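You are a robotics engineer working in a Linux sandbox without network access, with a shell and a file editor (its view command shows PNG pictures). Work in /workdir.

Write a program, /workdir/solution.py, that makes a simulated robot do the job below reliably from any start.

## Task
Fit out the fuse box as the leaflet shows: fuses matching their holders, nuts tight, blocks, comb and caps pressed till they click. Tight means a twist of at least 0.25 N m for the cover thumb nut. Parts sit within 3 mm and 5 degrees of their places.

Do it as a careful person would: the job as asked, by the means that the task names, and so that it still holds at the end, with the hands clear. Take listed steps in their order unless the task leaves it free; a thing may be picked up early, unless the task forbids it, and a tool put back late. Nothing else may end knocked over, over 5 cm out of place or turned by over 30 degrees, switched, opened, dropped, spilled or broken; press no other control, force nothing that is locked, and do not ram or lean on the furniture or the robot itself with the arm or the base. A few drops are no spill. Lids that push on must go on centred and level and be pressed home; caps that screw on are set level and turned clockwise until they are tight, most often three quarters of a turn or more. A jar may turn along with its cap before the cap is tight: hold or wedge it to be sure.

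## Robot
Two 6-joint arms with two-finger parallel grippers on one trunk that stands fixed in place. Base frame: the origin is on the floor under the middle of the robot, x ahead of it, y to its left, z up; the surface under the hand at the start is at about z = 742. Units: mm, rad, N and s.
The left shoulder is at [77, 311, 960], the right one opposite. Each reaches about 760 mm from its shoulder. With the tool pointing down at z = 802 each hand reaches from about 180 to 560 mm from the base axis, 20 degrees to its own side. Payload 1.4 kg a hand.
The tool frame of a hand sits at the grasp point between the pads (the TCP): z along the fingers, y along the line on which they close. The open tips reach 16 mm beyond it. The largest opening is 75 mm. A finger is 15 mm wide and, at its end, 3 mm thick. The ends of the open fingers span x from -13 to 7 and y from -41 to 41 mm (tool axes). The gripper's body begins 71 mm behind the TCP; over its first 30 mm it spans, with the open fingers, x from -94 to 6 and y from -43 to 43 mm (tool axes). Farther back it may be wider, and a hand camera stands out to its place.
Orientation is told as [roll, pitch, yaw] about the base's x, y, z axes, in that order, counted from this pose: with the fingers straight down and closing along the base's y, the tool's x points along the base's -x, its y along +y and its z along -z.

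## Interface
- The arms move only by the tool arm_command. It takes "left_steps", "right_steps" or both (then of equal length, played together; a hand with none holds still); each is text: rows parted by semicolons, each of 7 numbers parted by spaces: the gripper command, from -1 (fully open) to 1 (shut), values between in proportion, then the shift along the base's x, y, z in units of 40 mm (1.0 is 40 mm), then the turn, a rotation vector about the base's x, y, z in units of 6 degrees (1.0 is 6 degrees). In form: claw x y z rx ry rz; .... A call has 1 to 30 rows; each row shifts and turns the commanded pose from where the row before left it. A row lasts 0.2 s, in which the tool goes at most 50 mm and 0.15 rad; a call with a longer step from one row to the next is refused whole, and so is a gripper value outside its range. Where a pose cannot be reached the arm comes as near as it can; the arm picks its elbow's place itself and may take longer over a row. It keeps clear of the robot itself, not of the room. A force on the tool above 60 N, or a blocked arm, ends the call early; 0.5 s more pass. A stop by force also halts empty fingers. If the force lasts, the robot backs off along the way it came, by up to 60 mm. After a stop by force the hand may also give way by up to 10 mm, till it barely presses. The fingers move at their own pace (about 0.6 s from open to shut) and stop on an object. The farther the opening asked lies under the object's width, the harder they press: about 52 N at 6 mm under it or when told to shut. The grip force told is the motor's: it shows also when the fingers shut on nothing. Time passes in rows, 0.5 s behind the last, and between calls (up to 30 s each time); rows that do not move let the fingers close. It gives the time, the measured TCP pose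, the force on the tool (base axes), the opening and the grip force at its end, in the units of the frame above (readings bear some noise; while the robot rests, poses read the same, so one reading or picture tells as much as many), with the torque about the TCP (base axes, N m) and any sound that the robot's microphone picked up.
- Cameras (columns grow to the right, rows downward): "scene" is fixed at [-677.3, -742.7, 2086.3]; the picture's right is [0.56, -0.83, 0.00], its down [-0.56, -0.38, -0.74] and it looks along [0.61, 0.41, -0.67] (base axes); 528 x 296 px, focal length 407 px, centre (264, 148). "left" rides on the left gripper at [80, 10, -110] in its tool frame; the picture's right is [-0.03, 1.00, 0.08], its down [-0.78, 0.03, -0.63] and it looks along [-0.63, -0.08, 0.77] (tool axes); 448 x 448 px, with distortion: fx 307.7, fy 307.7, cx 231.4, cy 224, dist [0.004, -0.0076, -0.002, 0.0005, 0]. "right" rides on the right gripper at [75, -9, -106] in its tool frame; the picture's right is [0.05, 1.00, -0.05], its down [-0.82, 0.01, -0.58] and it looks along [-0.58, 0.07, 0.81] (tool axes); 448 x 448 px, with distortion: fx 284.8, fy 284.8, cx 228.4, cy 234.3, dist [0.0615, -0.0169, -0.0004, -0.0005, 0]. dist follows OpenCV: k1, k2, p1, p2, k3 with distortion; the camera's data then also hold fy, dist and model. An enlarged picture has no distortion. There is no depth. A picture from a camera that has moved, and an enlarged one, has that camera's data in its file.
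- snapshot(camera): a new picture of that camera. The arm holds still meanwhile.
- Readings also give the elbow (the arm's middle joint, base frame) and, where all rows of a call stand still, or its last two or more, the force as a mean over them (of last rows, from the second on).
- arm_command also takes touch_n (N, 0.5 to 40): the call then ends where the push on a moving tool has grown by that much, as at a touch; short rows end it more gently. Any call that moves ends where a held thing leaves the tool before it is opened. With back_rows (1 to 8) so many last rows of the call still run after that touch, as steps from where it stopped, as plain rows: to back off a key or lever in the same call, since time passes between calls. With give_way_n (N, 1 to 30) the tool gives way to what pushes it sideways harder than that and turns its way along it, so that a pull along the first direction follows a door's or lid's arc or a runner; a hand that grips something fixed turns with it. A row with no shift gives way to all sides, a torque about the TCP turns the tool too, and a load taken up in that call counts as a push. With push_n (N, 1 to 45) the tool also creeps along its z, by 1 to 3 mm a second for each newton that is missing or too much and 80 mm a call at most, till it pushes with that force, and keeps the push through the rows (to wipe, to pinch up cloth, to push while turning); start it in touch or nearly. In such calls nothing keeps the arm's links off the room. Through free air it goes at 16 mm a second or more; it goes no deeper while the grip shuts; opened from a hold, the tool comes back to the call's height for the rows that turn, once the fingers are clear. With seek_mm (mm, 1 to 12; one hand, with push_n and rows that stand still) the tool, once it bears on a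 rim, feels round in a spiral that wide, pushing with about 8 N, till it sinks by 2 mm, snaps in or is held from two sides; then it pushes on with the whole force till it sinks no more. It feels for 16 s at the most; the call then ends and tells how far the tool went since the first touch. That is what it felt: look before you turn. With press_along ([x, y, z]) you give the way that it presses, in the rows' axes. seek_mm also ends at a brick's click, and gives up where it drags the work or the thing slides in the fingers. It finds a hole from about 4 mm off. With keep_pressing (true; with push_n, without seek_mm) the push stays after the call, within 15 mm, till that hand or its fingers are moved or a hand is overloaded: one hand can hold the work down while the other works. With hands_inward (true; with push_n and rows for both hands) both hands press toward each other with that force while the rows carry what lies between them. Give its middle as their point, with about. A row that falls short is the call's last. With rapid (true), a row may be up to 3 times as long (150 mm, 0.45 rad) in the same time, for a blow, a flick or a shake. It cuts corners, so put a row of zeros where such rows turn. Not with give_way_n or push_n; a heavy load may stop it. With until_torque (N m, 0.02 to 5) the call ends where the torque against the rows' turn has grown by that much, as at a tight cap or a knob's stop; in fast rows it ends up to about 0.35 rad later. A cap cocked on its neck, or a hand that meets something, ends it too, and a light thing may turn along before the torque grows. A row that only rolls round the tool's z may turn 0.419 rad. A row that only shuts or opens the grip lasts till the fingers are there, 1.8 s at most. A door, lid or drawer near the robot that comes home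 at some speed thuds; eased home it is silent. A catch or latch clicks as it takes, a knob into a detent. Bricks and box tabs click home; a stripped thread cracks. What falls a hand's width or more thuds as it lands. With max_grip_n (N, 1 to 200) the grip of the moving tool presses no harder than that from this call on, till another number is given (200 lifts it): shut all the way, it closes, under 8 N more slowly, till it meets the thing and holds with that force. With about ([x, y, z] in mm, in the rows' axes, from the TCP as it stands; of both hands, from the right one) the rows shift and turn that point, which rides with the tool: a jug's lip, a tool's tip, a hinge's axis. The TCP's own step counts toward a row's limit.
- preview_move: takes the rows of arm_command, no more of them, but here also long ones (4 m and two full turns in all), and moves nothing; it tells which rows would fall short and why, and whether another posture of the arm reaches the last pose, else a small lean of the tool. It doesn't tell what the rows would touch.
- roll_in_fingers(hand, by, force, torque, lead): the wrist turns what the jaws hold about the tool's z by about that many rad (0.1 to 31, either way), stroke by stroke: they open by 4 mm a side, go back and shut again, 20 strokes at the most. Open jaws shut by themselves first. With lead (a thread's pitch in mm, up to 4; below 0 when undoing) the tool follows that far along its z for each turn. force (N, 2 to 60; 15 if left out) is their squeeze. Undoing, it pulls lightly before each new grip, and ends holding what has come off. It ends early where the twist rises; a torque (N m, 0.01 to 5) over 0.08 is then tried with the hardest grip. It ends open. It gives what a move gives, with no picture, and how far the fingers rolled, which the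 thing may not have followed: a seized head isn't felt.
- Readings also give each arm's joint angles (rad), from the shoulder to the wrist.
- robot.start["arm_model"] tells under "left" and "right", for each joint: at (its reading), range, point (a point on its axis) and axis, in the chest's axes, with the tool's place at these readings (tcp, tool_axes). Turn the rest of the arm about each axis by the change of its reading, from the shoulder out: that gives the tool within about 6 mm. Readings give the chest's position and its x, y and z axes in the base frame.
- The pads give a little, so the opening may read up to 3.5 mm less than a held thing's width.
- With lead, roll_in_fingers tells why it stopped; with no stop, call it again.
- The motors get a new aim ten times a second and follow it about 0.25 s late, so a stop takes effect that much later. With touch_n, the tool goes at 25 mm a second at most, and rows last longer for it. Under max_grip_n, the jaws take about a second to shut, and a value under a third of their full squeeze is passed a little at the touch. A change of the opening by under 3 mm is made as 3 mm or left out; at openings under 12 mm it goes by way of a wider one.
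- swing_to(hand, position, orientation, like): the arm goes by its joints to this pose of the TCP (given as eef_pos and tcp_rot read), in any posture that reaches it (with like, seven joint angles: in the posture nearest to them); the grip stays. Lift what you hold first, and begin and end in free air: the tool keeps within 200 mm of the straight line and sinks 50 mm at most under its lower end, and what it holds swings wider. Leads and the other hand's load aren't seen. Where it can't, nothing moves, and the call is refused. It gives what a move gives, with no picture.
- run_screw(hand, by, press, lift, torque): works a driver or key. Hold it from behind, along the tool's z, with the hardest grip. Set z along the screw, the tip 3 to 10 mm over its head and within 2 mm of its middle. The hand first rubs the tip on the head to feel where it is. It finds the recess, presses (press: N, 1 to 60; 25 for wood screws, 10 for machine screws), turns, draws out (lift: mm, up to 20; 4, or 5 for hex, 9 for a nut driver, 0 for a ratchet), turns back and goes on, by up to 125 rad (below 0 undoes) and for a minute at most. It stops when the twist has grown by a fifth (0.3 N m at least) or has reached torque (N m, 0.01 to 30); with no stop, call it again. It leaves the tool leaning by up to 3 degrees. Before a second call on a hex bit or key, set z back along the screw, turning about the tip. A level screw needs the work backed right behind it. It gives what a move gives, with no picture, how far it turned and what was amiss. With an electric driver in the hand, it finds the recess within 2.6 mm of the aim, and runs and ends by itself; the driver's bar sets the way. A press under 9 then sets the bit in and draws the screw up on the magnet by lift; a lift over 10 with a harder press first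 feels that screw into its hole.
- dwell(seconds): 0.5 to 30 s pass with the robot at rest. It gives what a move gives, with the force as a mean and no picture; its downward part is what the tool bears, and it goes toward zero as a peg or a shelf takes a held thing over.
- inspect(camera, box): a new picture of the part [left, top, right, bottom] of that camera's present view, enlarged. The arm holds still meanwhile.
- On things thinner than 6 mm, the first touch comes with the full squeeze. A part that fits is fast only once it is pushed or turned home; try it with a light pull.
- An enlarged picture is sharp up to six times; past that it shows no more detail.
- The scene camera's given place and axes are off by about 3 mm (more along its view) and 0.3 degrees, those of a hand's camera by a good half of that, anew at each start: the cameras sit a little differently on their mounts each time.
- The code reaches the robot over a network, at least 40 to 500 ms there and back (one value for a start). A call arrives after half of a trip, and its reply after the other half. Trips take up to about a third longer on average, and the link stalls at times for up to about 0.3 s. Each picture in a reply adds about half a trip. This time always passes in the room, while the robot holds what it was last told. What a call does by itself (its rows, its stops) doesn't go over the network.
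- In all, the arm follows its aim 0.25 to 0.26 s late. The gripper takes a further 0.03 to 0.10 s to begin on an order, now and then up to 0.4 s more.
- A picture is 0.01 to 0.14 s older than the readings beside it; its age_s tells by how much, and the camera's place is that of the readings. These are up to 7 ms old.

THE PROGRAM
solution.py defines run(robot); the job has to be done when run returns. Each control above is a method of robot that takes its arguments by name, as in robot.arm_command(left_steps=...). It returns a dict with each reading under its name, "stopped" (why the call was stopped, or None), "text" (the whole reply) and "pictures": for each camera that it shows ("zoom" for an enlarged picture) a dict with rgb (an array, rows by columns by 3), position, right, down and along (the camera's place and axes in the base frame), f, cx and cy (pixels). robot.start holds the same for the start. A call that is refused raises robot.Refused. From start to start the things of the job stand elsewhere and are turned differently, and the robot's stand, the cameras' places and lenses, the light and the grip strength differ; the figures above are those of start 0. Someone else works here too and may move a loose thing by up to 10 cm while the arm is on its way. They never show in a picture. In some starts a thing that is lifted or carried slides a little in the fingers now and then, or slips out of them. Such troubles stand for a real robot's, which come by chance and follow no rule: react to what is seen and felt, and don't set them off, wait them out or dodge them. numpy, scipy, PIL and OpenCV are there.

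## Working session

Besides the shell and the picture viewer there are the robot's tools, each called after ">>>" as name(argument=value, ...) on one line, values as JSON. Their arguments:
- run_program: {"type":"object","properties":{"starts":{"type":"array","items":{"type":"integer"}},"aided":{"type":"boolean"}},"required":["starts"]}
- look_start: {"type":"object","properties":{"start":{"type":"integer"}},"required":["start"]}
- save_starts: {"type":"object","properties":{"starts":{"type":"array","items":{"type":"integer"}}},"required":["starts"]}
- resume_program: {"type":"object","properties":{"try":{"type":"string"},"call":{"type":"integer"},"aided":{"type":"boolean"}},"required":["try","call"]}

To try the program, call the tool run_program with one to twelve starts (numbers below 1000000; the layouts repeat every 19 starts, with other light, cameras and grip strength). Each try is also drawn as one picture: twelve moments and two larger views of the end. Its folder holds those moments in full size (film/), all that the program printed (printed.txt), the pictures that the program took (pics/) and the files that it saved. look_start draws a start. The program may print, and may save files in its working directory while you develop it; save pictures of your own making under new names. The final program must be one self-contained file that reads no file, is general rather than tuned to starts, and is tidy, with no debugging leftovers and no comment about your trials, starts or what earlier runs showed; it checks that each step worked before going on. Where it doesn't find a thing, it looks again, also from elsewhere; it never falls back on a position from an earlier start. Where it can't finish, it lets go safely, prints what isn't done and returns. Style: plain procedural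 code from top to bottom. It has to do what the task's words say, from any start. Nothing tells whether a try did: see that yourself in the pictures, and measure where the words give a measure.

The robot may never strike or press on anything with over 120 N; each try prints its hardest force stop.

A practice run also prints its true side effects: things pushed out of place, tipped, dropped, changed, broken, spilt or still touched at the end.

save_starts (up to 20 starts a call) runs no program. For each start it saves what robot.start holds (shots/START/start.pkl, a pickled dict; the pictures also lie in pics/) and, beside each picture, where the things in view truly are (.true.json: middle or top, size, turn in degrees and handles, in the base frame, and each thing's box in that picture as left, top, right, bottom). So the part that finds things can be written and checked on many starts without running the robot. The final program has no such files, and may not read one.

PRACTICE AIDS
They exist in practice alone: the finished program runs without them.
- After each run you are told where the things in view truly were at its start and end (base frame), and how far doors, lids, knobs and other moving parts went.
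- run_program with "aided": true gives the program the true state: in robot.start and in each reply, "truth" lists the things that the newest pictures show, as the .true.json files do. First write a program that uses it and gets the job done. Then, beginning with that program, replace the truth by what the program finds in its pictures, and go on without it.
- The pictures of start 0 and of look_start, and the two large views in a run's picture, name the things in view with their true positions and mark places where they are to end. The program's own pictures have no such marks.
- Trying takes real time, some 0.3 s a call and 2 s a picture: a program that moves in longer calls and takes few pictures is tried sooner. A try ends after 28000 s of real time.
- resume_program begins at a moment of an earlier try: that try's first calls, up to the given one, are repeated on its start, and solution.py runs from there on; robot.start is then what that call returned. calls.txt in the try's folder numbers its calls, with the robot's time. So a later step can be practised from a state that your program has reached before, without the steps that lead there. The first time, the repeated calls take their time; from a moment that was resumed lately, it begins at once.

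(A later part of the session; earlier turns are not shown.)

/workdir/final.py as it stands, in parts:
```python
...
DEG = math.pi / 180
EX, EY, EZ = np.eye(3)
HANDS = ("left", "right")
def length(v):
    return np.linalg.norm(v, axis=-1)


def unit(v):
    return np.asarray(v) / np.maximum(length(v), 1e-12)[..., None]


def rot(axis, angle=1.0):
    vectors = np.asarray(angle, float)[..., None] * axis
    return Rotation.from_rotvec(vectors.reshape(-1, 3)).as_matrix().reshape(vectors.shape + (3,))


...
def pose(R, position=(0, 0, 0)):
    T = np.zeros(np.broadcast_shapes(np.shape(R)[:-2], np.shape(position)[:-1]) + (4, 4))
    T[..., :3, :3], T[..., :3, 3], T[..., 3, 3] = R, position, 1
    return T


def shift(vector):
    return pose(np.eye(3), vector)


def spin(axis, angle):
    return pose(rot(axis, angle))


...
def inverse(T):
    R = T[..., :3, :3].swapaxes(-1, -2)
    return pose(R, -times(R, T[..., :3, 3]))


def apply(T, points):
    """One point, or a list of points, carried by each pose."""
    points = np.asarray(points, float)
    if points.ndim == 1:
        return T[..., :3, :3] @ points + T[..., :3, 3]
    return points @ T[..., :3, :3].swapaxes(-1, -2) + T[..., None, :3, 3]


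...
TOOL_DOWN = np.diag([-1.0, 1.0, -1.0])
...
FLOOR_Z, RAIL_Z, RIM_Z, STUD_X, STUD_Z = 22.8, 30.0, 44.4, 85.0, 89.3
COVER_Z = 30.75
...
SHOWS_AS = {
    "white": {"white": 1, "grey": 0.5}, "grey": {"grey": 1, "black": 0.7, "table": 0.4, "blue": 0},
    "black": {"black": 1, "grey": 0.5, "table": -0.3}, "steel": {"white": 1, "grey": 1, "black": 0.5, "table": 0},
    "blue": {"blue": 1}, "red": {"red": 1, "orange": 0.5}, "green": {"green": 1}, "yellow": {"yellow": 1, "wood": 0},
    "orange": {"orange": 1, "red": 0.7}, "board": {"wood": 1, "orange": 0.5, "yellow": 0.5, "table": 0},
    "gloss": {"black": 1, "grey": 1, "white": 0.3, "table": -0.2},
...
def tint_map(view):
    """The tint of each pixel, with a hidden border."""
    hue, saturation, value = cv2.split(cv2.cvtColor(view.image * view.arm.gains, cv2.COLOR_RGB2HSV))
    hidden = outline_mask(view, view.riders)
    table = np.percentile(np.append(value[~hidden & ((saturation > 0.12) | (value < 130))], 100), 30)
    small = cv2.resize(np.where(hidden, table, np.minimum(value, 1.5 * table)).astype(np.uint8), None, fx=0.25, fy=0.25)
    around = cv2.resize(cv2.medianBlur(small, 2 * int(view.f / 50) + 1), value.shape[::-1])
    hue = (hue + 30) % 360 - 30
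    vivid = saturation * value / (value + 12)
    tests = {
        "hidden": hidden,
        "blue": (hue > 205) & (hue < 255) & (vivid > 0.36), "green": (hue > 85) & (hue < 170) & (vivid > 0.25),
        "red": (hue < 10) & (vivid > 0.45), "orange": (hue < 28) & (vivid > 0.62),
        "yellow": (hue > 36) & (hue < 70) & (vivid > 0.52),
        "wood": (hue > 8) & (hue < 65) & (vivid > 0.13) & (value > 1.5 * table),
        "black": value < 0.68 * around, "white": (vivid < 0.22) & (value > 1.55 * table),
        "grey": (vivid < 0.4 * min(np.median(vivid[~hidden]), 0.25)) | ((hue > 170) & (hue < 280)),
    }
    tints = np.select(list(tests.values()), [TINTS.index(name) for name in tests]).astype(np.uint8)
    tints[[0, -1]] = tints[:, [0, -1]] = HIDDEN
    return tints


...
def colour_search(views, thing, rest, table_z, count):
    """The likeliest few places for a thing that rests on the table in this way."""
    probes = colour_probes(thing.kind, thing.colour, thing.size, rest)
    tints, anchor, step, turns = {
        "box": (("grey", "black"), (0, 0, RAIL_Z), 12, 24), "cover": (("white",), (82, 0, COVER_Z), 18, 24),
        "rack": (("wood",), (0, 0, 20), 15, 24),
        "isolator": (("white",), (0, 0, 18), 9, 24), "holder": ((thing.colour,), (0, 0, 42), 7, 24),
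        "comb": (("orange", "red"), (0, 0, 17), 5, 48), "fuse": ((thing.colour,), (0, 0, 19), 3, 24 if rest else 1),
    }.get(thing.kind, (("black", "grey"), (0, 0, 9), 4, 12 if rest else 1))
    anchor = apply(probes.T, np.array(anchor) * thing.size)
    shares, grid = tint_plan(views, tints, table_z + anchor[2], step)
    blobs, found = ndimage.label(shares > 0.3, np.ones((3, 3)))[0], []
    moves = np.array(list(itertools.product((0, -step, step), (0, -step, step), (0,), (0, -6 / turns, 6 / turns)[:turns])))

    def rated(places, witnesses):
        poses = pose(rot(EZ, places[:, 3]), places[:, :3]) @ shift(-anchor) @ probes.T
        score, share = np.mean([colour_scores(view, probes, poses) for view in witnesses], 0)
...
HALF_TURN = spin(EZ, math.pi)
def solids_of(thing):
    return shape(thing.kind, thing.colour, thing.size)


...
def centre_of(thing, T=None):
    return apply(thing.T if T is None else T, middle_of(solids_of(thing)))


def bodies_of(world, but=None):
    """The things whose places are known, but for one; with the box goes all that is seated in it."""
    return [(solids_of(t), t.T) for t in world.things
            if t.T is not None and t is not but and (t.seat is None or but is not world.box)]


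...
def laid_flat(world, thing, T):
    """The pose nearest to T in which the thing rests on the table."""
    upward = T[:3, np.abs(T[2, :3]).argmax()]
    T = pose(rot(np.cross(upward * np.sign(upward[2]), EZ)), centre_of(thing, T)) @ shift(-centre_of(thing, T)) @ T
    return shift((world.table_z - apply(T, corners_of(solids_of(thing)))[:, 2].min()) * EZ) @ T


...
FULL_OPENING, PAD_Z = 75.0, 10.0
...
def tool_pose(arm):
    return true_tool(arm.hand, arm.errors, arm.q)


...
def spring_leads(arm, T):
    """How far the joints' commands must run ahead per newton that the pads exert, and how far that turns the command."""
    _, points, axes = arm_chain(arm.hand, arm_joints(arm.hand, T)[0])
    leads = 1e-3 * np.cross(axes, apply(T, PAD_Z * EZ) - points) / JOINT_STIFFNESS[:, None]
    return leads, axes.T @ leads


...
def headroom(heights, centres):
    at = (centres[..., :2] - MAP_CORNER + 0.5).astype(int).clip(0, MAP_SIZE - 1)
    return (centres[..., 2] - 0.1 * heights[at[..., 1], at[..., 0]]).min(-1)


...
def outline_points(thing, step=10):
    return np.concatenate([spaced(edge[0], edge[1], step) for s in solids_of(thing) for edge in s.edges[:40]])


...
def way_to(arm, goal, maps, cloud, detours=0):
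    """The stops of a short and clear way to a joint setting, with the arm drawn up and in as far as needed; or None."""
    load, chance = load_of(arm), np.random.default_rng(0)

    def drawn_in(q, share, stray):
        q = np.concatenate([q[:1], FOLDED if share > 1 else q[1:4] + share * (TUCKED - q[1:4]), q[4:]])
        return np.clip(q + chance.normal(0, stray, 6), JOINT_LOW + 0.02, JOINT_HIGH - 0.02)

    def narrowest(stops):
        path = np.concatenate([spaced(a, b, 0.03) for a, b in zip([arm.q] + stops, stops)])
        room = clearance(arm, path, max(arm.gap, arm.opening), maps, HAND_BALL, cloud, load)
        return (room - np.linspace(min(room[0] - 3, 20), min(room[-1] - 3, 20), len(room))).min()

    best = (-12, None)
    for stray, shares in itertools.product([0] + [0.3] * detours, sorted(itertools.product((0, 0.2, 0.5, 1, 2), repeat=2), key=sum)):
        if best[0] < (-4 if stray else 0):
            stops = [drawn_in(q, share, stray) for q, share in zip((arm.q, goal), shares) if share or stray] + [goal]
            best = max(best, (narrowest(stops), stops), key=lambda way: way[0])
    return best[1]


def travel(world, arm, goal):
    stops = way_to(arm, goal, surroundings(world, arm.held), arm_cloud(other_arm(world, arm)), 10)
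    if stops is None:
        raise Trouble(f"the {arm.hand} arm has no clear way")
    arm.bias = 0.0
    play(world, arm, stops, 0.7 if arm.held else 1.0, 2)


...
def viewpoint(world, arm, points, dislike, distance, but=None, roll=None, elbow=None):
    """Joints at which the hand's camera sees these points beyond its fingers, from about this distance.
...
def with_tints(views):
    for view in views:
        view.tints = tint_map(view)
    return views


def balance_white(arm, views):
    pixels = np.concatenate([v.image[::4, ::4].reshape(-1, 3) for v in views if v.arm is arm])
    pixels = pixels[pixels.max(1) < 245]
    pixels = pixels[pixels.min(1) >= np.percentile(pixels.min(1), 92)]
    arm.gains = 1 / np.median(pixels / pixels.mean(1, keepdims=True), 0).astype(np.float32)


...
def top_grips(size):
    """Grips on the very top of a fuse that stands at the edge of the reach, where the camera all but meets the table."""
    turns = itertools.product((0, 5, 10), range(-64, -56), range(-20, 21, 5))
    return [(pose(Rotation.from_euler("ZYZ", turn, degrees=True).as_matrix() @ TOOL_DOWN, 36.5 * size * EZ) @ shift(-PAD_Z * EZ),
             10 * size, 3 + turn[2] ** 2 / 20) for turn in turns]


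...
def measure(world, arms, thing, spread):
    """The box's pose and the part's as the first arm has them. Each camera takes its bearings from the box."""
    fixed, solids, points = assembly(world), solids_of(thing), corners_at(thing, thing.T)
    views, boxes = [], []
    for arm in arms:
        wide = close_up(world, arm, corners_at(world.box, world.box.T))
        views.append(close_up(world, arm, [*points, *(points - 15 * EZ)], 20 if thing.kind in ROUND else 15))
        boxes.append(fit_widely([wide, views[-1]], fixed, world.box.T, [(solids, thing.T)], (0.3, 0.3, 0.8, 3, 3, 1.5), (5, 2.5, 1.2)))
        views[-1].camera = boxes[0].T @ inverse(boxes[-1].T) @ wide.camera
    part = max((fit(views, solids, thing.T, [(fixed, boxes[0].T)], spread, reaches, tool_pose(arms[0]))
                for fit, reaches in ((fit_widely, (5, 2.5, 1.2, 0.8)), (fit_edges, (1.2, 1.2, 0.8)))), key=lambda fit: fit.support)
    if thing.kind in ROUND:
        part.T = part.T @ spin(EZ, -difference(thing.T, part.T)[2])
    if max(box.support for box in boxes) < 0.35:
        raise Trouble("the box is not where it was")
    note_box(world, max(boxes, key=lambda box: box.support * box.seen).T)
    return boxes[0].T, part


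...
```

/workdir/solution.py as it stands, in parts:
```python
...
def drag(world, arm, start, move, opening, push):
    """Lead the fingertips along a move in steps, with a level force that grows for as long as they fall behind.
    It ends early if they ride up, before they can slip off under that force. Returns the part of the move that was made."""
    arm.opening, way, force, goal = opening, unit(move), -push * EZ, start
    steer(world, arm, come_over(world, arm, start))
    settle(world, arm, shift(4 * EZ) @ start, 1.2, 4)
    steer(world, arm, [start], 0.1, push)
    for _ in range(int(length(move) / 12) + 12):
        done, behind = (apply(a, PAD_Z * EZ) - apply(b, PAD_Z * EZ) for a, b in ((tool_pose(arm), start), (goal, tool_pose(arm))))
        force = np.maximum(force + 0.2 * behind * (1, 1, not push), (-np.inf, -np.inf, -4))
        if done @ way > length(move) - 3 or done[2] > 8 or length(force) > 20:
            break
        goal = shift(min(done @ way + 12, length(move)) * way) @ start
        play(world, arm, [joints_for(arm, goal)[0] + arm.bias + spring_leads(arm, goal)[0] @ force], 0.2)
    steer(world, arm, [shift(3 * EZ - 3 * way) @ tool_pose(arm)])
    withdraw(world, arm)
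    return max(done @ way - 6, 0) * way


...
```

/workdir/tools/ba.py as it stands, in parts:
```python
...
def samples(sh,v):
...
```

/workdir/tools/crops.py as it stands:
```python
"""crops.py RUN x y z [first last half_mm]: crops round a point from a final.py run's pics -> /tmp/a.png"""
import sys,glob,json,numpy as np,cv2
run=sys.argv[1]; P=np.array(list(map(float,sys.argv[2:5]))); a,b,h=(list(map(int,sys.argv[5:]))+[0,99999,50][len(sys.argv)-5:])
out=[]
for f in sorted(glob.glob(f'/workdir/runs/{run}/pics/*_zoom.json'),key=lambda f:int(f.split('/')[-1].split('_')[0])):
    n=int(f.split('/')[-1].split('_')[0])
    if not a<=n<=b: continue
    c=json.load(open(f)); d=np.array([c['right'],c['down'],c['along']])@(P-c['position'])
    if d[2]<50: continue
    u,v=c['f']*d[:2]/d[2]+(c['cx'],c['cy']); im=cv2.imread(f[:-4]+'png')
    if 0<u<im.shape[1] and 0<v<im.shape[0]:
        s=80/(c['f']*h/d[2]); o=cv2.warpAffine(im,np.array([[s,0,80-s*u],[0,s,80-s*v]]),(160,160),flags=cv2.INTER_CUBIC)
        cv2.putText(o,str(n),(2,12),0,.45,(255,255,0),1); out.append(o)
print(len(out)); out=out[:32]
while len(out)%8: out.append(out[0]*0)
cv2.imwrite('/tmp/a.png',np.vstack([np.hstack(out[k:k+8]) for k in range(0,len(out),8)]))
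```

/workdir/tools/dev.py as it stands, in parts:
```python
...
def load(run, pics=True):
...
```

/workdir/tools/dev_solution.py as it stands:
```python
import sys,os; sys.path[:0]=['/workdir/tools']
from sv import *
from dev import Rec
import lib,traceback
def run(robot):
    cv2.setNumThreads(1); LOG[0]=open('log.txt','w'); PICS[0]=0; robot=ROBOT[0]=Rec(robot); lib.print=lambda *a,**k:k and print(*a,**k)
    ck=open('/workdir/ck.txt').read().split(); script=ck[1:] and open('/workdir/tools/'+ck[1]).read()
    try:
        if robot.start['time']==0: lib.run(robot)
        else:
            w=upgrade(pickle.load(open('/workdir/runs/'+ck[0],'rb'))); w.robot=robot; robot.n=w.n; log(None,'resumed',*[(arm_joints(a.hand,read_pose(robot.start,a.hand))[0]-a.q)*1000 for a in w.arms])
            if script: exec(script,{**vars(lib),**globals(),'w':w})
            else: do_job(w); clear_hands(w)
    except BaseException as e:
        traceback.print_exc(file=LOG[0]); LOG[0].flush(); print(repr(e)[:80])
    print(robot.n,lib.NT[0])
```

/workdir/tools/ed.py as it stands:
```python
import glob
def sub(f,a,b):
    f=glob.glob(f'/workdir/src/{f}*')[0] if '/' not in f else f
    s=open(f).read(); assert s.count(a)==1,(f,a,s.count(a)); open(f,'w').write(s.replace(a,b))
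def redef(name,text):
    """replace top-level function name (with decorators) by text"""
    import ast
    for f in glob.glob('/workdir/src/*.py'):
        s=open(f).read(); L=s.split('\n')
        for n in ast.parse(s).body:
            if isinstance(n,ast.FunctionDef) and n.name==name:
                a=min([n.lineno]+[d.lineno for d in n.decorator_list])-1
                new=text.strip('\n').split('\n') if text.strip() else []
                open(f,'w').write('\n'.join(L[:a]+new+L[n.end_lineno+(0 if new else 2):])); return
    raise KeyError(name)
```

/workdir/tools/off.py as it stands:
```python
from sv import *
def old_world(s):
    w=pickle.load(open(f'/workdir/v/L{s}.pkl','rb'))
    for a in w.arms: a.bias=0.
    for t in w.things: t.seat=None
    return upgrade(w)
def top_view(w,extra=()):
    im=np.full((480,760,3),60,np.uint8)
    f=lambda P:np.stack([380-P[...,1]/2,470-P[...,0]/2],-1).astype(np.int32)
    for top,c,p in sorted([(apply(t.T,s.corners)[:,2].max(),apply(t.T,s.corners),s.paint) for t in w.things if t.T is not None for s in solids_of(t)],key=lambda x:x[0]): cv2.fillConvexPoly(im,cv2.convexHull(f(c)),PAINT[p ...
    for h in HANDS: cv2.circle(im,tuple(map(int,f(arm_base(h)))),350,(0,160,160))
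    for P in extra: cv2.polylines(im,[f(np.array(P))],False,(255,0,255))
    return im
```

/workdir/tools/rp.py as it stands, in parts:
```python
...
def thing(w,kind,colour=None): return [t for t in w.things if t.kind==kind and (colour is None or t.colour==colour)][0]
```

```bash
cd /workdir && python3 - <<'E'
import sys; sys.path[:0]=['tools']
from ed import *
sub('d','"red": {"red": 1, "orange": 0.5}','"red": {"red": 1, "orange": 0.7}')
sub('d','(hue < 10) & (vivid > 0.45)','(hue < 12) & (vivid > 0.47)')
sub('d','''    tints, anchor, step, turns = {
        "box": (("grey", "black"), (0, 0, RAIL_Z), 12, 24), "cover": (("white",), (82, 0, COVER_Z), 18, 24),
        "rack": (("wood",), (0, 0, 20), 15, 24),
        "isolator": (("white",), (0, 0, 18), 9, 24), "holder": ((thing.colour,), (0, 0, 42), 7, 24),
        "comb": (("orange", "red"), (0, 0, 17), 5, 48), "fuse": ((thing.colour,), (0, 0, 19), 3, 24 if rest else 1),
''','''    own = [tint for tint, score in SHOWS_AS.get(thing.colour, {}).items() if score > 0]
    tints, anchor, step, turns = {
        "box": (("grey", "black"), (0, 0, RAIL_Z), 12, 24), "cover": (("white",), (82, 0, COVER_Z), 18, 24),
        "rack": (("wood",), (0, 0, 20), 15, 24), "comb": (("orange", "red"), (0, 0, 17), 5, 48),
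        "isolator": (("white",), (0, 0, 18), 9, 24), "holder": (own, (0, 0, 42), 7, 24),
        "fuse": (own, (0, 0, 19), 3, 24 if rest else 1),
''')
E
grep -n "blocked" runs/048_start381/calls.txt | cut -c1-300; tail -75 runs/048_start381/calls.txt | cut -c1-170 | head -62; ls runs/048_start381/film; ls runs/048_start381/pics/*.png | sort -t/ -k4 -n | tail -5
```

```text
1556 2315.5 s arm_command
1557 2317.3 s arm_command
1558 2322.5 s arm_command
1559 2324.4 s arm_command
1560 2326.0 s arm_command
1561 2330.6 s arm_command
1562 2331.4 s arm_command
1563 2333.1 s arm_command
1564 2333.9 s arm_command
1565 2335.2 s arm_command
1566 2336.2 s arm_command
1567 2337.3 s arm_command
1568 2338.3 s arm_command
1569 2339.6 s arm_command
1570 2340.7 s arm_command
1571 2342.0 s arm_command
1572 2343.2 s arm_command
1573 2344.5 s arm_command
1574 2345.7 s arm_command
1575 2346.8 s arm_command
1576 2348.6 s arm_command
1577 2350.7 s arm_command
1578 2356.8 s arm_command
1579 2361.2 s arm_command
1580 2361.3 s inspect
1581 2365.0 s arm_command
1582 2366.6 s arm_command
1583 2367.5 s arm_command
1584 2368.3 s arm_command
1585 2369.3 s arm_command
1586 2370.4 s arm_command
1587 2371.6 s arm_command
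1588 2372.9 s arm_command
1589 2374.1 s arm_command
1590 2375.3 s arm_command
1591 2376.6 s arm_command
1592 2377.8 s arm_command
1593 2379.0 s arm_command
1594 2380.3 s arm_command
1595 2383.5 s arm_command
1596 2385.0 s arm_command
1597 2387.7 s arm_command
1598 2387.8 s inspect
1599 2391.1 s arm_command
1600 2391.9 s arm_command
1601 2393.6 s arm_command
1602 2394.4 s arm_command
1603 2395.3 s arm_command
1604 2396.3 s arm_command
1605 2397.5 s arm_command
1606 2398.7 s arm_command
1607 2399.9 s arm_command
1608 2401.2 s arm_command
1609 2402.4 s arm_command
1610 2403.6 s arm_command
1611 2404.9 s arm_command
1612 2406.1 s arm_command
1613 2407.9 s arm_command
1614 2409.5 s dwell
1615 2411.2 s dwell
1616 2412.8 s dwell
1617 2413.7 s arm_command
00_0s.png
01_44s.png
02_89s.png
03_226s.png
04_374s.png
05_575s.png
06_800s.png
07_983s.png
08_1208s.png
09_1664s.png
10_2049s.png
11_2443s.png
runs/048_start381/pics/1612_zoom.png
runs/048_start381/pics/1613_zoom.png
runs/048_start381/pics/1650_zoom.png
runs/048_start381/pics/1668_zoom.png
runs/048_start381/pics/1696_zoom.png
```

```bash
cd /workdir && python3 - <<'E'
import cv2,numpy as np,json
r='runs/048_start381/'
ims=[cv2.imread(r+f'pics/{n}_zoom.png') for n in (1650,1668,1696)]
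for n in (1650,1668,1696): print(json.load(open(r+f'pics/{n}_zoom.json')))
cv2.imwrite('/tmp/a.png',np.hstack([cv2.resize(i,(448,448)) for i in ims]))
E
cat src/f_move.py
```

```text
{'position': [344.5, 77.9, 1097.7], 'right': [-0.6781, 0.5597, -0.4763], 'down': [0.2533, 0.7864, 0.5635], 'along': [0.69, 0.2614, -0.675], 'f': 306.6, 'cx': 236.7, 'cy': 234.7, 'age_s': 0.027}
{'position': [319.7, 78.0, 1090.8], 'right': [-0.6831, 0.5659, -0.4617], 'down': [0.2635, 0.7806, 0.5668], 'along': [0.6811, 0.2655, -0.6823], 'f': 306.6, 'cx': 236.7, 'cy': 234.7, 'age_s': 0.031}
{'position': [309.3, 82.9, 1096.6], 'right': [-0.6747, 0.5634, -0.4769], 'down': [0.2485, 0.7818, 0.5719], 'along': [0.695, 0.2674, -0.6674], 'f': 306.6, 'cx': 236.7, 'cy': 234.7, 'age_s': 0.033}


# ---------------------------------------------------------------------------
# Moving and looking
# ---------------------------------------------------------------------------
FULL_OPENING, PAD_Z = 75.0, 10.0
# With the elbow bent less than this (rad), the readings tell the hand's place only roughly
STRETCHED = 0.95


class Trouble(Exception):
    """A step did not work; the text says what was seen or felt."""


def listen(world, reply):
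    """A click while a part is being seated tells that it is home, a pop that it has come off again."""
    if world.seating and world.seating.kind in CLICKING:
        clicked = "click" in reply["text"] or "snap" in reply["text"]
        world.seating.fast = (world.seating.fast or clicked) and "pop" not in reply["text"]


def take_in(world, reply):
    for arm in world.arms:
        arm.q = arm_joints(arm.hand, read_pose(reply, arm.hand))[0]
        arm.gap = reply[arm.hand + "_finger_gap"]
        arm.force = np.array(reply.get(arm.hand + "_mean force", reply[arm.hand + "_contact_force"]))
        arm.torque = np.array(reply[arm.hand + "_ft_torque"])
        if arm.held:
            arm.held.T = tool_pose(arm) @ inverse(arm.grasp)
            arm.held.last_seen = centre_of(arm.held)
    log_reply(reply)
    listen(world, reply)


def other_arm(world, arm):
    return world.arms[arm is world.arms[0]]


def tool_pose(arm):
    return true_tool(arm.hand, arm.errors, arm.q)


def joint_path(hand, start, end, pace=1.0):
    """The joints after each row of an even move; pace 1 is as fast as rows may go."""
    poses = arm_chain(hand, np.linspace(start, end, 21))[0]
    steps = difference(poses[:-1], poses[1:])
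    rows = 20 * max(length(steps[:, :3]).max() / 0.145, length(steps[:, 3:]).max() / 45) / pace
    return list(np.linspace(start, end, int(rows) + 2)[1:])


def play(world, arm, stops, pace=1.0, still=0, **options):
    """Command the arm through these joint settings, with the fingers told to go to arm.opening."""
    path = [arm.command]
    for q in stops:
        path += joint_path(arm.hand, path[-1], np.clip(q, JOINT_LOW + 0.005, JOINT_HIGH - 0.005), pace)
    path += path[-1:] * still
    for first in range(0, len(path) - 1, 30):
        part = np.array(path[first:first + 31])
        T = arm_chain(arm.hand, part)[0]
        rows = np.column_stack([np.full(len(T) - 1, 1 - 2 * arm.opening / FULL_OPENING), np.diff(T[:, :3, 3], axis=0) / 40,
                                rotvec(T[1:, :3, :3] @ T[:-1, :3, :3].swapaxes(1, 2)) / (6 * DEG)])
        text = ";".join(" ".join(f"{value:.5f}" for value in row) for row in rows)
        reply = world.robot.arm_command(**{arm.hand + "_steps": text}, **options)
        take_in(world, reply)
        arm.command = part[-1]
        if reply["stopped"] or "out of reach" in reply["text"]:
            take_in(world, world.robot.dwell(seconds=1))
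            arm.command, arm.bias = arm.q, 0.0
            raise Trouble(reply["stopped"] or "the arm did not get there")


def spring_leads(arm, T):
    """How far the joints' commands must run ahead per newton that the pads exert, and how far that turns the command."""
    _, points, axes = arm_chain(arm.hand, arm_joints(arm.hand, T)[0])
    leads = 1e-3 * np.cross(axes, apply(T, PAD_Z * EZ) - points) / JOINT_STIFFNESS[:, None]
    return leads, axes.T @ leads


def push_lead(arm, T, push):
    """The lead for a push down. It slants a little where the command would else turn so far that the arm counts as blocked."""
    leads, turns = spring_leads(arm, T)
    excess = max(push - 28 * DEG / length(turns[:, 2]), 0) * turns[:, 2]
    return leads @ np.append(np.linalg.pinv(turns[:, :2]) @ excess, -push)


def steer(world, arm, poses, pace=0.3, push=0.0, **options):
    """Lead the tool through these poses. The command runs ahead by what the joints' friction holds back."""
    q, room = joints_for(arm, np.array(poses))
    if not len(room) or room.min() < 0:
        raise Trouble(f"that is out of the {arm.hand} arm's reach")
    lag = JOINT_LAG * np.clip(np.diff([arm.q, *q], axis=0) / 0.002, -1, 1)
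    play(world, arm, q + arm.bias + ([push_lead(arm, T, push) for T in poses] if push else lag), pace, **options)


def settle(world, arm, T, tolerance, tries=6, point=PAD_Z * EZ):
    """Bring the tool to T in free air, till this point of it is no more than the tolerance off sideways.
    A stretched arm comes to rest less surely, so less is made of each reading."""
    goal = joints_for(arm, T)[0]
    gain = 0.8 if goal[2] > STRETCHED - 0.15 else 0.5
    for k in range(tries):
        off, command = apply(tool_pose(arm), point) - apply(T, point), arm.command + gain * (goal - arm.q)
        if length(off * (1, 1, 0.4)) < tolerance and length(difference(tool_pose(arm), T)[:3]) < 0.02:
            break
        if k == 0 and np.abs(goal - arm.q).max() > 0.02:
            steer(world, arm, [T])
        elif length(difference(*arm_chain(arm.hand, np.array([arm.q, command]))[0])[3:]) < 20:
            play(world, arm, [command], 0.3)
        else:
            break
        lead = arm.command - arm.q
        arm.bias = np.clip(arm.bias, lead - 1.4 * JOINT_LAG, lead + 1.4 * JOINT_LAG)
    world.settled.append((k, round(float(length(off * (1, 1, 0.4))), 1)))  # dev


def set_opening(world, arm, opening, **options):
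    arm.opening = min(max(opening, 0.0), FULL_OPENING)
    play(world, arm, [], still=2, **options)


def hand_body(arm):
    """What a hand hides from the other hand's camera."""
    x, y, z = arm.mount[:3, 3]
    behind = [rod(-44, 0, 42, (-215, -100), "black", 0), cuboid((0, x + 25), (y - 20, y + 20), (z - 35, z + 15), "black", 0)]
    return gripper_shape(round(arm.gap)) + behind, tool_pose(arm)


def picture(world, arm, box=(0, 0, 448, 448)):
    reply = world.robot.inspect(camera=arm.hand, box=[int(v) for v in box])
    listen(world, reply)
    shot = reply["pictures"]["zoom"]
    camera, (solids, T) = true_camera(arm, arm.errors, arm.q), hand_body(other_arm(world, arm))
    riders = [(gripper_shape(round(arm.gap)), inverse(tool_pose(arm)) @ camera), (solids, inverse(T) @ camera)]
    return Record(image=cv2.GaussianBlur(shot["rgb"], (0, 0), 0.7), f=shot["f"], arm=arm, q=arm.q,
                  centre=np.array([shot["cx"], shot["cy"]]) - 0.5, camera=camera,
                  riders=[(solids, inverse(P)) for solids, P in riders if unit(inverse(P)[:3, 3])[2] > 0.5])


def close_up(world, arm, points, margin=10):
    """An enlarged picture of these points, with a margin in mm."""
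    seen = apply(inverse(true_camera(arm, arm.errors, arm.q)), points)
    at = project(arm.lens, seen).clip(0, 448)
    side = np.clip(np.ptp(at, axis=0).max() + 2 * margin * arm.lens.f / max(seen[:, 2].mean(), 50), 90, 448)
    corner = np.clip((at.min(0) + at.max(0) - side) / 2, 0, 448 - side).astype(int)
    return picture(world, arm, (*corner, *(corner + int(side))))


def new_world(robot):
    world = Record(robot=robot, arms=[], things=[], table_z=740.0, size=1.0, seating=None, unexplored=UNEXPLORED, reserved=[])
    for hand in HANDS:
        shot = robot.start["pictures"][hand]
        u, _, v = np.linalg.svd(np.stack([shot["right"], shot["down"], shot["along"]], 1))
        start = read_pose(robot.start, hand)
        world.arms.append(Record(
            hand=hand, errors=np.zeros(len(ERROR_SPREAD)), mount=inverse(start) @ pose(u @ v, shot["position"]),
            lens=Record(f=shot["f"], centre=np.array([shot["cx"], shot["cy"]])),
            command=arm_joints(hand, start)[0], bias=0.0, opening=FULL_OPENING, held=None))
    kit = ([("box", None), ("leaflet", None), ("cover", None), ("rack", None)] + [("holder", c) for c in COLOURS]
           + [("isolator", None), ("comb", None)] + [("fuse", c) for c in COLOURS] + [("cap", None)] * 4 + [("nut", None)] * 2)
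    world.things = [Record(kind=kind, colour=colour, size=1.0, T=None, ends_known=False, last_seen=np.zeros(3),
                           grips_tried=[], turns=0, fast=False, seat=None, number=k) for k, (kind, colour) in enumerate(kit)]
    world.box, world.leaflet = world.things[:2]
    world.settled = []  # dev
    take_in(world, robot.start)
    return world
```

View /tmp/a.png

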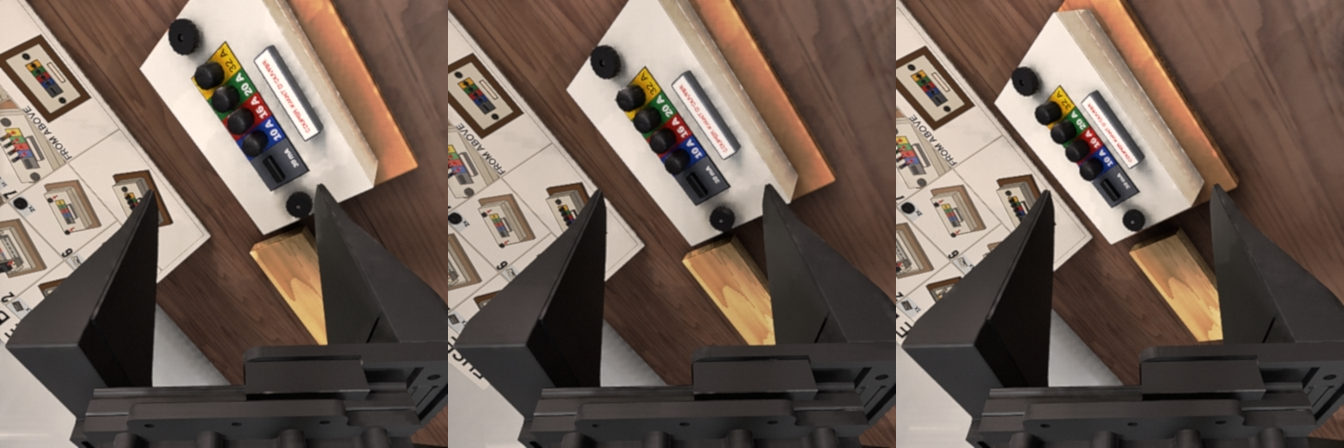

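```bash
cd /workdir && python3 tools/build.py >/dev/null; awk 'length>128{print FNR": "$0}' final.py; awk 'length>120' final.py | wc -l; cat > /tmp/t2.py <<'E'
import sys; sys.path[:0]=['/workdir/tools']
from off import *
import json,glob
r='/workdir/runs/048_start388/pics/'
arm=Record()
def V(n):
    c=json.load(open(r+f'{n:03d}_zoom.json')); im=cv2.imread(r+f'{n:03d}_zoom.png')[...,::-1].copy()
    return Record(image=cv2.GaussianBlur(im,(0,0),.7),f=c['f'],arm=arm,centre=np.array([c['cx'],c['cy']])-.5,camera=pose(np.array([c['right'],c['down'],c['along']]).T,c['position']),riders=[])
vs=[V(int(f.split('/')[-1][:3])) for f in sorted(glob.glob(r+'0*_zoom.png'))[:45]]; balance_white(arm,vs)
for ns in ((17,18,19),(22,23,24),(35,36,37),(215,216,217)):
    v=with_tints([V(n) for n in ns])
    print([(f.T[:2,3].round(),round(float(f.colour),2)) for f in colour_search(v,Record(kind='fuse',colour='red',size=1.0),0,740,5)])
E
python3 /tmp/t2.py
```

```text
491:                 doubt = (0.5 + (0.15 * samples.scale) ** 2) * (1 + 0.6 * samples.scale) * np.where(samples.one_paint, 2 * reach, 1)
1136:     for stray, shares in itertools.product([0] + [0.3] * detours, sorted(itertools.product((0, 0.2, 0.5, 1, 2), repeat=2), key=sum)):
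1152:     """Take the arm out of the way. Hanging free there, it also shows whether a stop has left its command elsewhere than noted."""
1203:     travel(world, arm, viewpoint(world, arm, np.array(points), lambda d: 2 * length(d - unit(direction)), distance, but, **posture))
1265:     as_found, turned_round = (fit_edges(views, telling, T, [(rest, T)], [0.1] * 6, (1,)).support for T in (thing.T, thing.T @ HALF_TURN))
1276:             options += [(kind, T) for T in place @ spin(EZ, np.arange(0, 360, 360 if abs(rest[2, 2]) > 0.5 else 30) * DEG) @ rest]
1371:             box.T = fit_along_rail([look[0] for look in own], box, box.T, bodies_of(world, box), (0.01, 0.01, 2, 5, 5, 0.01), 4).T
1463:     return [(pose(Rotation.from_euler("ZYZ", turn, degrees=True).as_matrix() @ TOOL_DOWN, 36.5 * size * EZ) @ shift(-PAD_Z * EZ),
1560:     solids, rests = solids_of(thing), [shift(-np.append(centre_of(thing)[:2], world.table_z)) @ laid_flat(world, thing, thing.T)]
1563:             rests += [set_on_level(solids, spin(EY, tilt * DEG) @ rest) for tilt in ((-10, 10) if thing.kind in ("cap", "nut") else (0,))]
1581:                         strain(arm_joints(hand, np.stack([T, T @ shift(-50 * EZ)]))[1].min(0) - 0.15), np.inf) for hand in HANDS]
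1836:         done, behind = (apply(a, PAD_Z * EZ) - apply(b, PAD_Z * EZ) for a, b in ((tool_pose(arm), start), (goal, tool_pose(arm))))
1891:     points = np.concatenate([apply(T, outline[::len(outline) // count]) for T, count in ((thing.T, 18), (world.box.T @ seat, 6))])
1908:         boxes.append(fit_widely([wide, views[-1]], fixed, world.box.T, [(solids, thing.T)], (0.3, 0.3, 0.8, 3, 3, 1.5), (5, 2.5, 1.2)))
1911:                 for fit, reaches in ((fit_widely, (5, 2.5, 1.2, 0.8)), (fit_edges, (1.2, 1.2, 0.8)))), key=lambda fit: fit.support)
2117:     """The next leg to the seat if there is a way to it, or else to a handy place: by a sure grip, or failing that by a slanted one."""
2214:         if pull > 15 and headroom(lane, apply(thing.T, outline_points(thing))) < 0 and apply(inverse(home), centre_of(thing))[1] < 0:
58
[(array([745., 247.]), 0.88), (array([738., 248.]), 0.45)]
[(array([764., 246.]), 0.92), (array([772., 246.]), 0.55), (array([756., 246.]), 0.43)]
[(array([757., 242.]), 0.89), (array([750., 242.]), 0.51)]
[(array([765., 249.]), 0.89)]
```

```bash
cd /workdir && cp final.py /tmp/final_before.py && python3 - <<'E'
import sys; sys.path[:0]=['tools']
from ed import *
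sub('c','''doubt = (0.5 + (0.15 * samples.scale) ** 2) * (1 + 0.6 * samples.scale) * np.where(samples.one_paint, 2 * reach, 1)
''','''doubt = (0.5 + (0.15 * samples.scale) ** 2) * (1 + 0.6 * samples.scale)
                doubt = doubt * np.where(samples.one_paint, 2 * reach, 1)
''')
sub('g','''    best = (-12, None)
    for stray, shares in itertools.product([0] + [0.3] * detours, sorted(itertools.product((0, 0.2, 0.5, 1, 2), repeat=2), key=sum)):
''','''    best, pairs = (-12, None), sorted(itertools.product((0, 0.2, 0.5, 1, 2), repeat=2), key=sum)
    for stray, shares in itertools.product([0] + [0.3] * detours, pairs):
''')
sub('g','''"""Take the arm out of the way. Hanging free there, it also shows whether a stop has left its command elsewhere than noted."""''',
 '''"""Take the arm out of the way. Hanging free there, it also shows whether a stop has shifted its command."""''')
sub('g','''    travel(world, arm, viewpoint(world, arm, np.array(points), lambda d: 2 * length(d - unit(direction)), distance, but, **posture))
''','''    q = viewpoint(world, arm, np.array(points), lambda d: 2 * length(d - unit(direction)), distance, but, **posture)
    travel(world, arm, q)
''')
sub('h','''(1,)).support for T in (thing.T, thing.T @ HALF_TURN))''','''(1,)).support
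                              for T in (thing.T, thing.T @ HALF_TURN))''')
sub('h','''            options += [(kind, T) for T in place @ spin(EZ, np.arange(0, 360, 360 if abs(rest[2, 2]) > 0.5 else 30) * DEG) @ rest]
''','''            headings = np.arange(0, 360, 360 if abs(rest[2, 2]) > 0.5 else 30) * DEG
            options += [(kind, T) for T in place @ spin(EZ, headings) @ rest]
''')
sub('h','''bodies_of(world, box), (0.01, 0.01, 2, 5, 5, 0.01), 4).T''','''bodies_of(world, box),
                                   (0.01, 0.01, 2, 5, 5, 0.01), 4).T''')
sub('i','''    return [(pose(Rotation.from_euler("ZYZ", turn, degrees=True).as_matrix() @ TOOL_DOWN, 36.5 * size * EZ) @ shift(-PAD_Z * EZ),
             10 * size, 3 + turn[2] ** 2 / 20) for turn in turns]
''','''    pads = pose(Rotation.from_euler("ZYZ", turns, degrees=True).as_matrix() @ TOOL_DOWN, 36.5 * size * EZ)
    return [(T @ shift(-PAD_Z * EZ), 10 * size, 3 + roll ** 2 / 20) for T, (_, _, roll) in zip(pads, turns)]
''')
sub('i','turns = itertools.product((0, 5, 10), range(-64, -56), range(-20, 21, 5))','turns = list(itertools.product((0, 5, 10), range(-64, -56), range(-20, 21, 5)))')
sub('i','''    solids, rests = solids_of(thing), [shift(-np.append(centre_of(thing)[:2], world.table_z)) @ laid_flat(world, thing, thing.T)]
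''','''    solids, tilts = solids_of(thing), (-10, 10) if thing.kind in ("cap", "nut") else (0,)
    rests = [shift(-np.append(centre_of(thing)[:2], world.table_z)) @ laid_flat(world, thing, thing.T)]
''')
sub('i','''for tilt in ((-10, 10) if thing.kind in ("cap", "nut") else (0,))]''','for tilt in tilts]')
sub('i','''[1].min(0) - 0.15), np.inf) for hand in HANDS]''','''[1].min(0) - 0.15), np.inf)
               for hand in HANDS]''')
sub('j','''        done, behind = (apply(a, PAD_Z * EZ) - apply(b, PAD_Z * EZ) for a, b in ((tool_pose(arm), start), (goal, tool_pose(arm))))
''','''        pads = apply(tool_pose(arm), PAD_Z * EZ)
        done, behind = pads - apply(start, PAD_Z * EZ), apply(goal, PAD_Z * EZ) - pads
''')
sub('k','''count]) for T, count in ((thing.T, 18)''','''count])
                             for T, count in ((thing.T, 18)''')
sub('k','''[(solids, thing.T)], (0.3, 0.3, 0.8, 3, 3, 1.5), (5, 2.5, 1.2)))''','''[(solids, thing.T)],
                                (0.3, 0.3, 0.8, 3, 3, 1.5), (5, 2.5, 1.2)))''')
sub('k','''    part = max((fit(views, solids, thing.T, [(fixed, boxes[0].T)], spread, reaches, tool_pose(arms[0]))
                for fit, reaches in ((fit_widely, (5, 2.5, 1.2, 0.8)), (fit_edges, (1.2, 1.2, 0.8)))), key=lambda fit: fit.support)
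''','''    fits = [fit(views, solids, thing.T, [(fixed, boxes[0].T)], spread, reaches, tool_pose(arms[0]))
            for fit, reaches in ((fit_widely, (5, 2.5, 1.2, 0.8)), (fit_edges, (1.2, 1.2, 0.8)))]
    part = max(fits, key=lambda fit: fit.support)
''')
sub('l','''"""The next leg to the seat if there is a way to it, or else to a handy place: by a sure grip, or failing that by a slanted one."""''',
 '''"""The next leg to the seat if there is a way to it, or else to a handy place: by a sure grip or by a slanted one."""''')
sub('l','''        if pull > 15 and headroom(lane, apply(thing.T, outline_points(thing))) < 0 and apply(inverse(home), centre_of(thing))[1] < 0:
''','''        in_front = apply(inverse(home), centre_of(thing))[1] < 0
        if pull > 15 and in_front and headroom(lane, apply(thing.T, outline_points(thing))) < 0:
''')
E
python3 tools/build.py; awk 'length>125{print FNR": "$0}' final.py; grep -n "JOINT_STIFFNESS\|JOINT_LAG =" final.py | head -3;  cat > /tmp/t3.py <<'E'
import sys; sys.path[:0]=['/workdir/tools']
from off import *
w=pickle.load(open('/tmp/fail.pkl','rb'))
for tilt in (0,10,25):
  for x in (350,450):
    T=pose(rot(EY,-tilt*DEG)@TOOL_DOWN,(x,80,765)); print(tilt,x,(length(spring_leads(w.arms[0],T)[1]@(20,0,-4))/DEG).round())
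E
python3 /tmp/t3.py
```

```text
lines 2308 undefined {'trouble'} unused set() long 0
undefined in persist {'trouble'}
undefined in run {'trouble'}
269:     solids = [cuboid(36.8, (-53.3, -38.4), (COVER_Z - 1, 45.4), "grey", 0.5, 1), mark(35, (-51.9, -39.7), 45.4, "white", 0.5)]
837:     """Places where the thing may lie, at this level over the table, rated by the tints and edges of the views; best first."""
930:     """The lead for a push down. It slants a little where the command would else turn so far that the arm counts as blocked."""
997:     world = Record(robot=robot, arms=[], things=[], table_z=740.0, size=1.0, seating=None, unexplored=UNEXPLORED, reserved=[])
1007:            + [("isolator", None), ("comb", None)] + [("fuse", c) for c in COLOURS] + [("cap", None)] * 4 + [("nut", None)] * 2)
1265:     """Only its pins tell the comb's ends apart, and only its handle the cover's. Turn the pose round if they fit better so."""
1281:     fits = [fit_edges(views, shape(kind, None, thing.size), T, bodies_of(world, thing), (0.2, 0.2, 15, 5, 5, 1), (6, 3, 1.5, 1))
1446:     """Pinches of a thin thing that touches the table at this point: however they lean, the fingers end just over the table."""
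1487:     grips = [(T, size * width, cost) for point, axis, width, cost in pinches for T in pinch_poses(size * np.array(point), axis)]
1517:                 slanted[2, 3] += max(levels.min() + 1.3 - lower, levels.max() - np.clip(0.45 * np.ptp(levels), 9, 17) - upper)
1650:     """A leg to a handy place on the table. There the thing should stand upright, or else lie with its top towards the robot."""
1813:     """An arm and its pose to slide the thing from: the fingertips hook behind it, as near to one of the points as they can."""
1887:         fits = [fit_edges(look, solids, T, bodies_of(world, box), (0.1, 0.1, 5, 15, 15, 0.5), (12, 6, 3, 2)) for T in guesses]
2307:         print("Not fitted:", ", ".join(name_of(t) for t in world.things if t.kind in STRAIGHT and t.seat is None) or "nothing")
96:JOINT_LAG = np.array([0.0024, 0.0047, 0.004, 0.0022, 0.003, 0.003])
97:JOINT_STIFFNESS = np.array([80.0, 80.0, 80.0, 10.0, 10.0, 10.0])
925:    leads = 1e-3 * np.cross(axes, apply(T, PAD_Z * EZ) - points) / JOINT_STIFFNESS[:, None]
0 350 33.0
0 450 33.0
10 350 32.0
10 450 33.0
25 350 29.0
25 450 30.0
```

```bash
cd /workdir && python3 - <<'E'
import glob,re,numpy as np
for r in sorted(glob.glob('runs/04[4-7]_*/log.txt')):
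    out=[];cur=None
    for l in open(r):
        if 'box SLIDE' in l: cur=[float(l.split()[3])]; out.append(cur)
        elif ' DRAG ' in l: cur=None
        elif 'dragged' in l and cur is not None:
            v=[np.array(list(map(float,x.split()))) for x in re.findall(r'\[(.*?)\]',l)]; cur.append(v)
    o=[f"{c[0]:.0f}:{np.linalg.norm(c[-1][0][:2]):.0f}/z{c[-1][0][2]:.0f}/F{max(np.linalg.norm(v[1]) for v in c[1:]):.0f}" for c in out if len(c)>1 and c[0]>0]
    if o and r>'runs/046': print(r[5:17],*o)
E
```

```text
046_start304 82:61/z12/F11 39:47/z8/F12
046_start308 132:51/z16/F9 104:43/z12/F10 75:48/z12/F9 47:70/z26/F9
046_start310 84:97/z5/F7
046_start311 64:79/z3/F7
046_start312 92:102/z5/F6
046_start314 47:57/z9/F12
046_start317 51:58/z16/F14
046_start318 58:65/z19/F11
046_start319 69:79/z5/F6
046_start320 55:59/z4/F7
047_start326 146:148/z5/F9
047_start327 127:44/z9/F7 96:102/z2/F10
047_start328 133:66/z15/F16
047_start336 57:68/z4/F10
047_start366 140:68/z8/F10 80:57/z9/F9 37:39/z4/F9
```

```bash
cd /workdir && python3 - <<'E'
import sys; sys.path[:0]=['tools']
from ed import *
sub('j','length(force) > 20','length(force) > 17')
E
python3 tools/build.py | head -1; python3 tools/dry.py runs/043_start233/ck195.pkl runs/043_start240/ck197.pkl 2>&1 | cut -c1-200; cp -r src src_049; cp tools/dev_solution.py solution.py
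```

```text
lines 2308 undefined {'trouble'} unused set() long 0
233 [601.  21.] 31 DRAGbox[601.  21.][-155.    4.]25z28o75.0x[-0.9  0.  -0.4] bfusL61!58 DRAGcom[783. 378.][-64.  85.]60z12o0x[-0.2  0.8 -0.6] comL46s!52 com:(5.5) yfus:e85/5 DRAGbox[446.  25.][159.  
Fitted: isolator
Fitted: blue holder
Fitted: red holder
Fitted: green holder
Fitted: yellow holder
Fitted: comb
Fitted: cover
Fitted: nut
Fitted: nut
Fitted: blue fuse
Fitted: red fuse
Fitted: green fuse
Fitted: yellow fuse
Fitted: cap
Fitted: cap
Fitted: cap
Fitted: cap
240 [534. -19.] 29 DRAGbox[534. -19.][-88.  -4.]10z29o75.0x[-1.  -0.  -0.2] capR54s!73 capR50!48 com:(5.5) DRAGbox[446. -24.][92.  4.]0z11o0x[ 0.5 -0.8  0. ]
```

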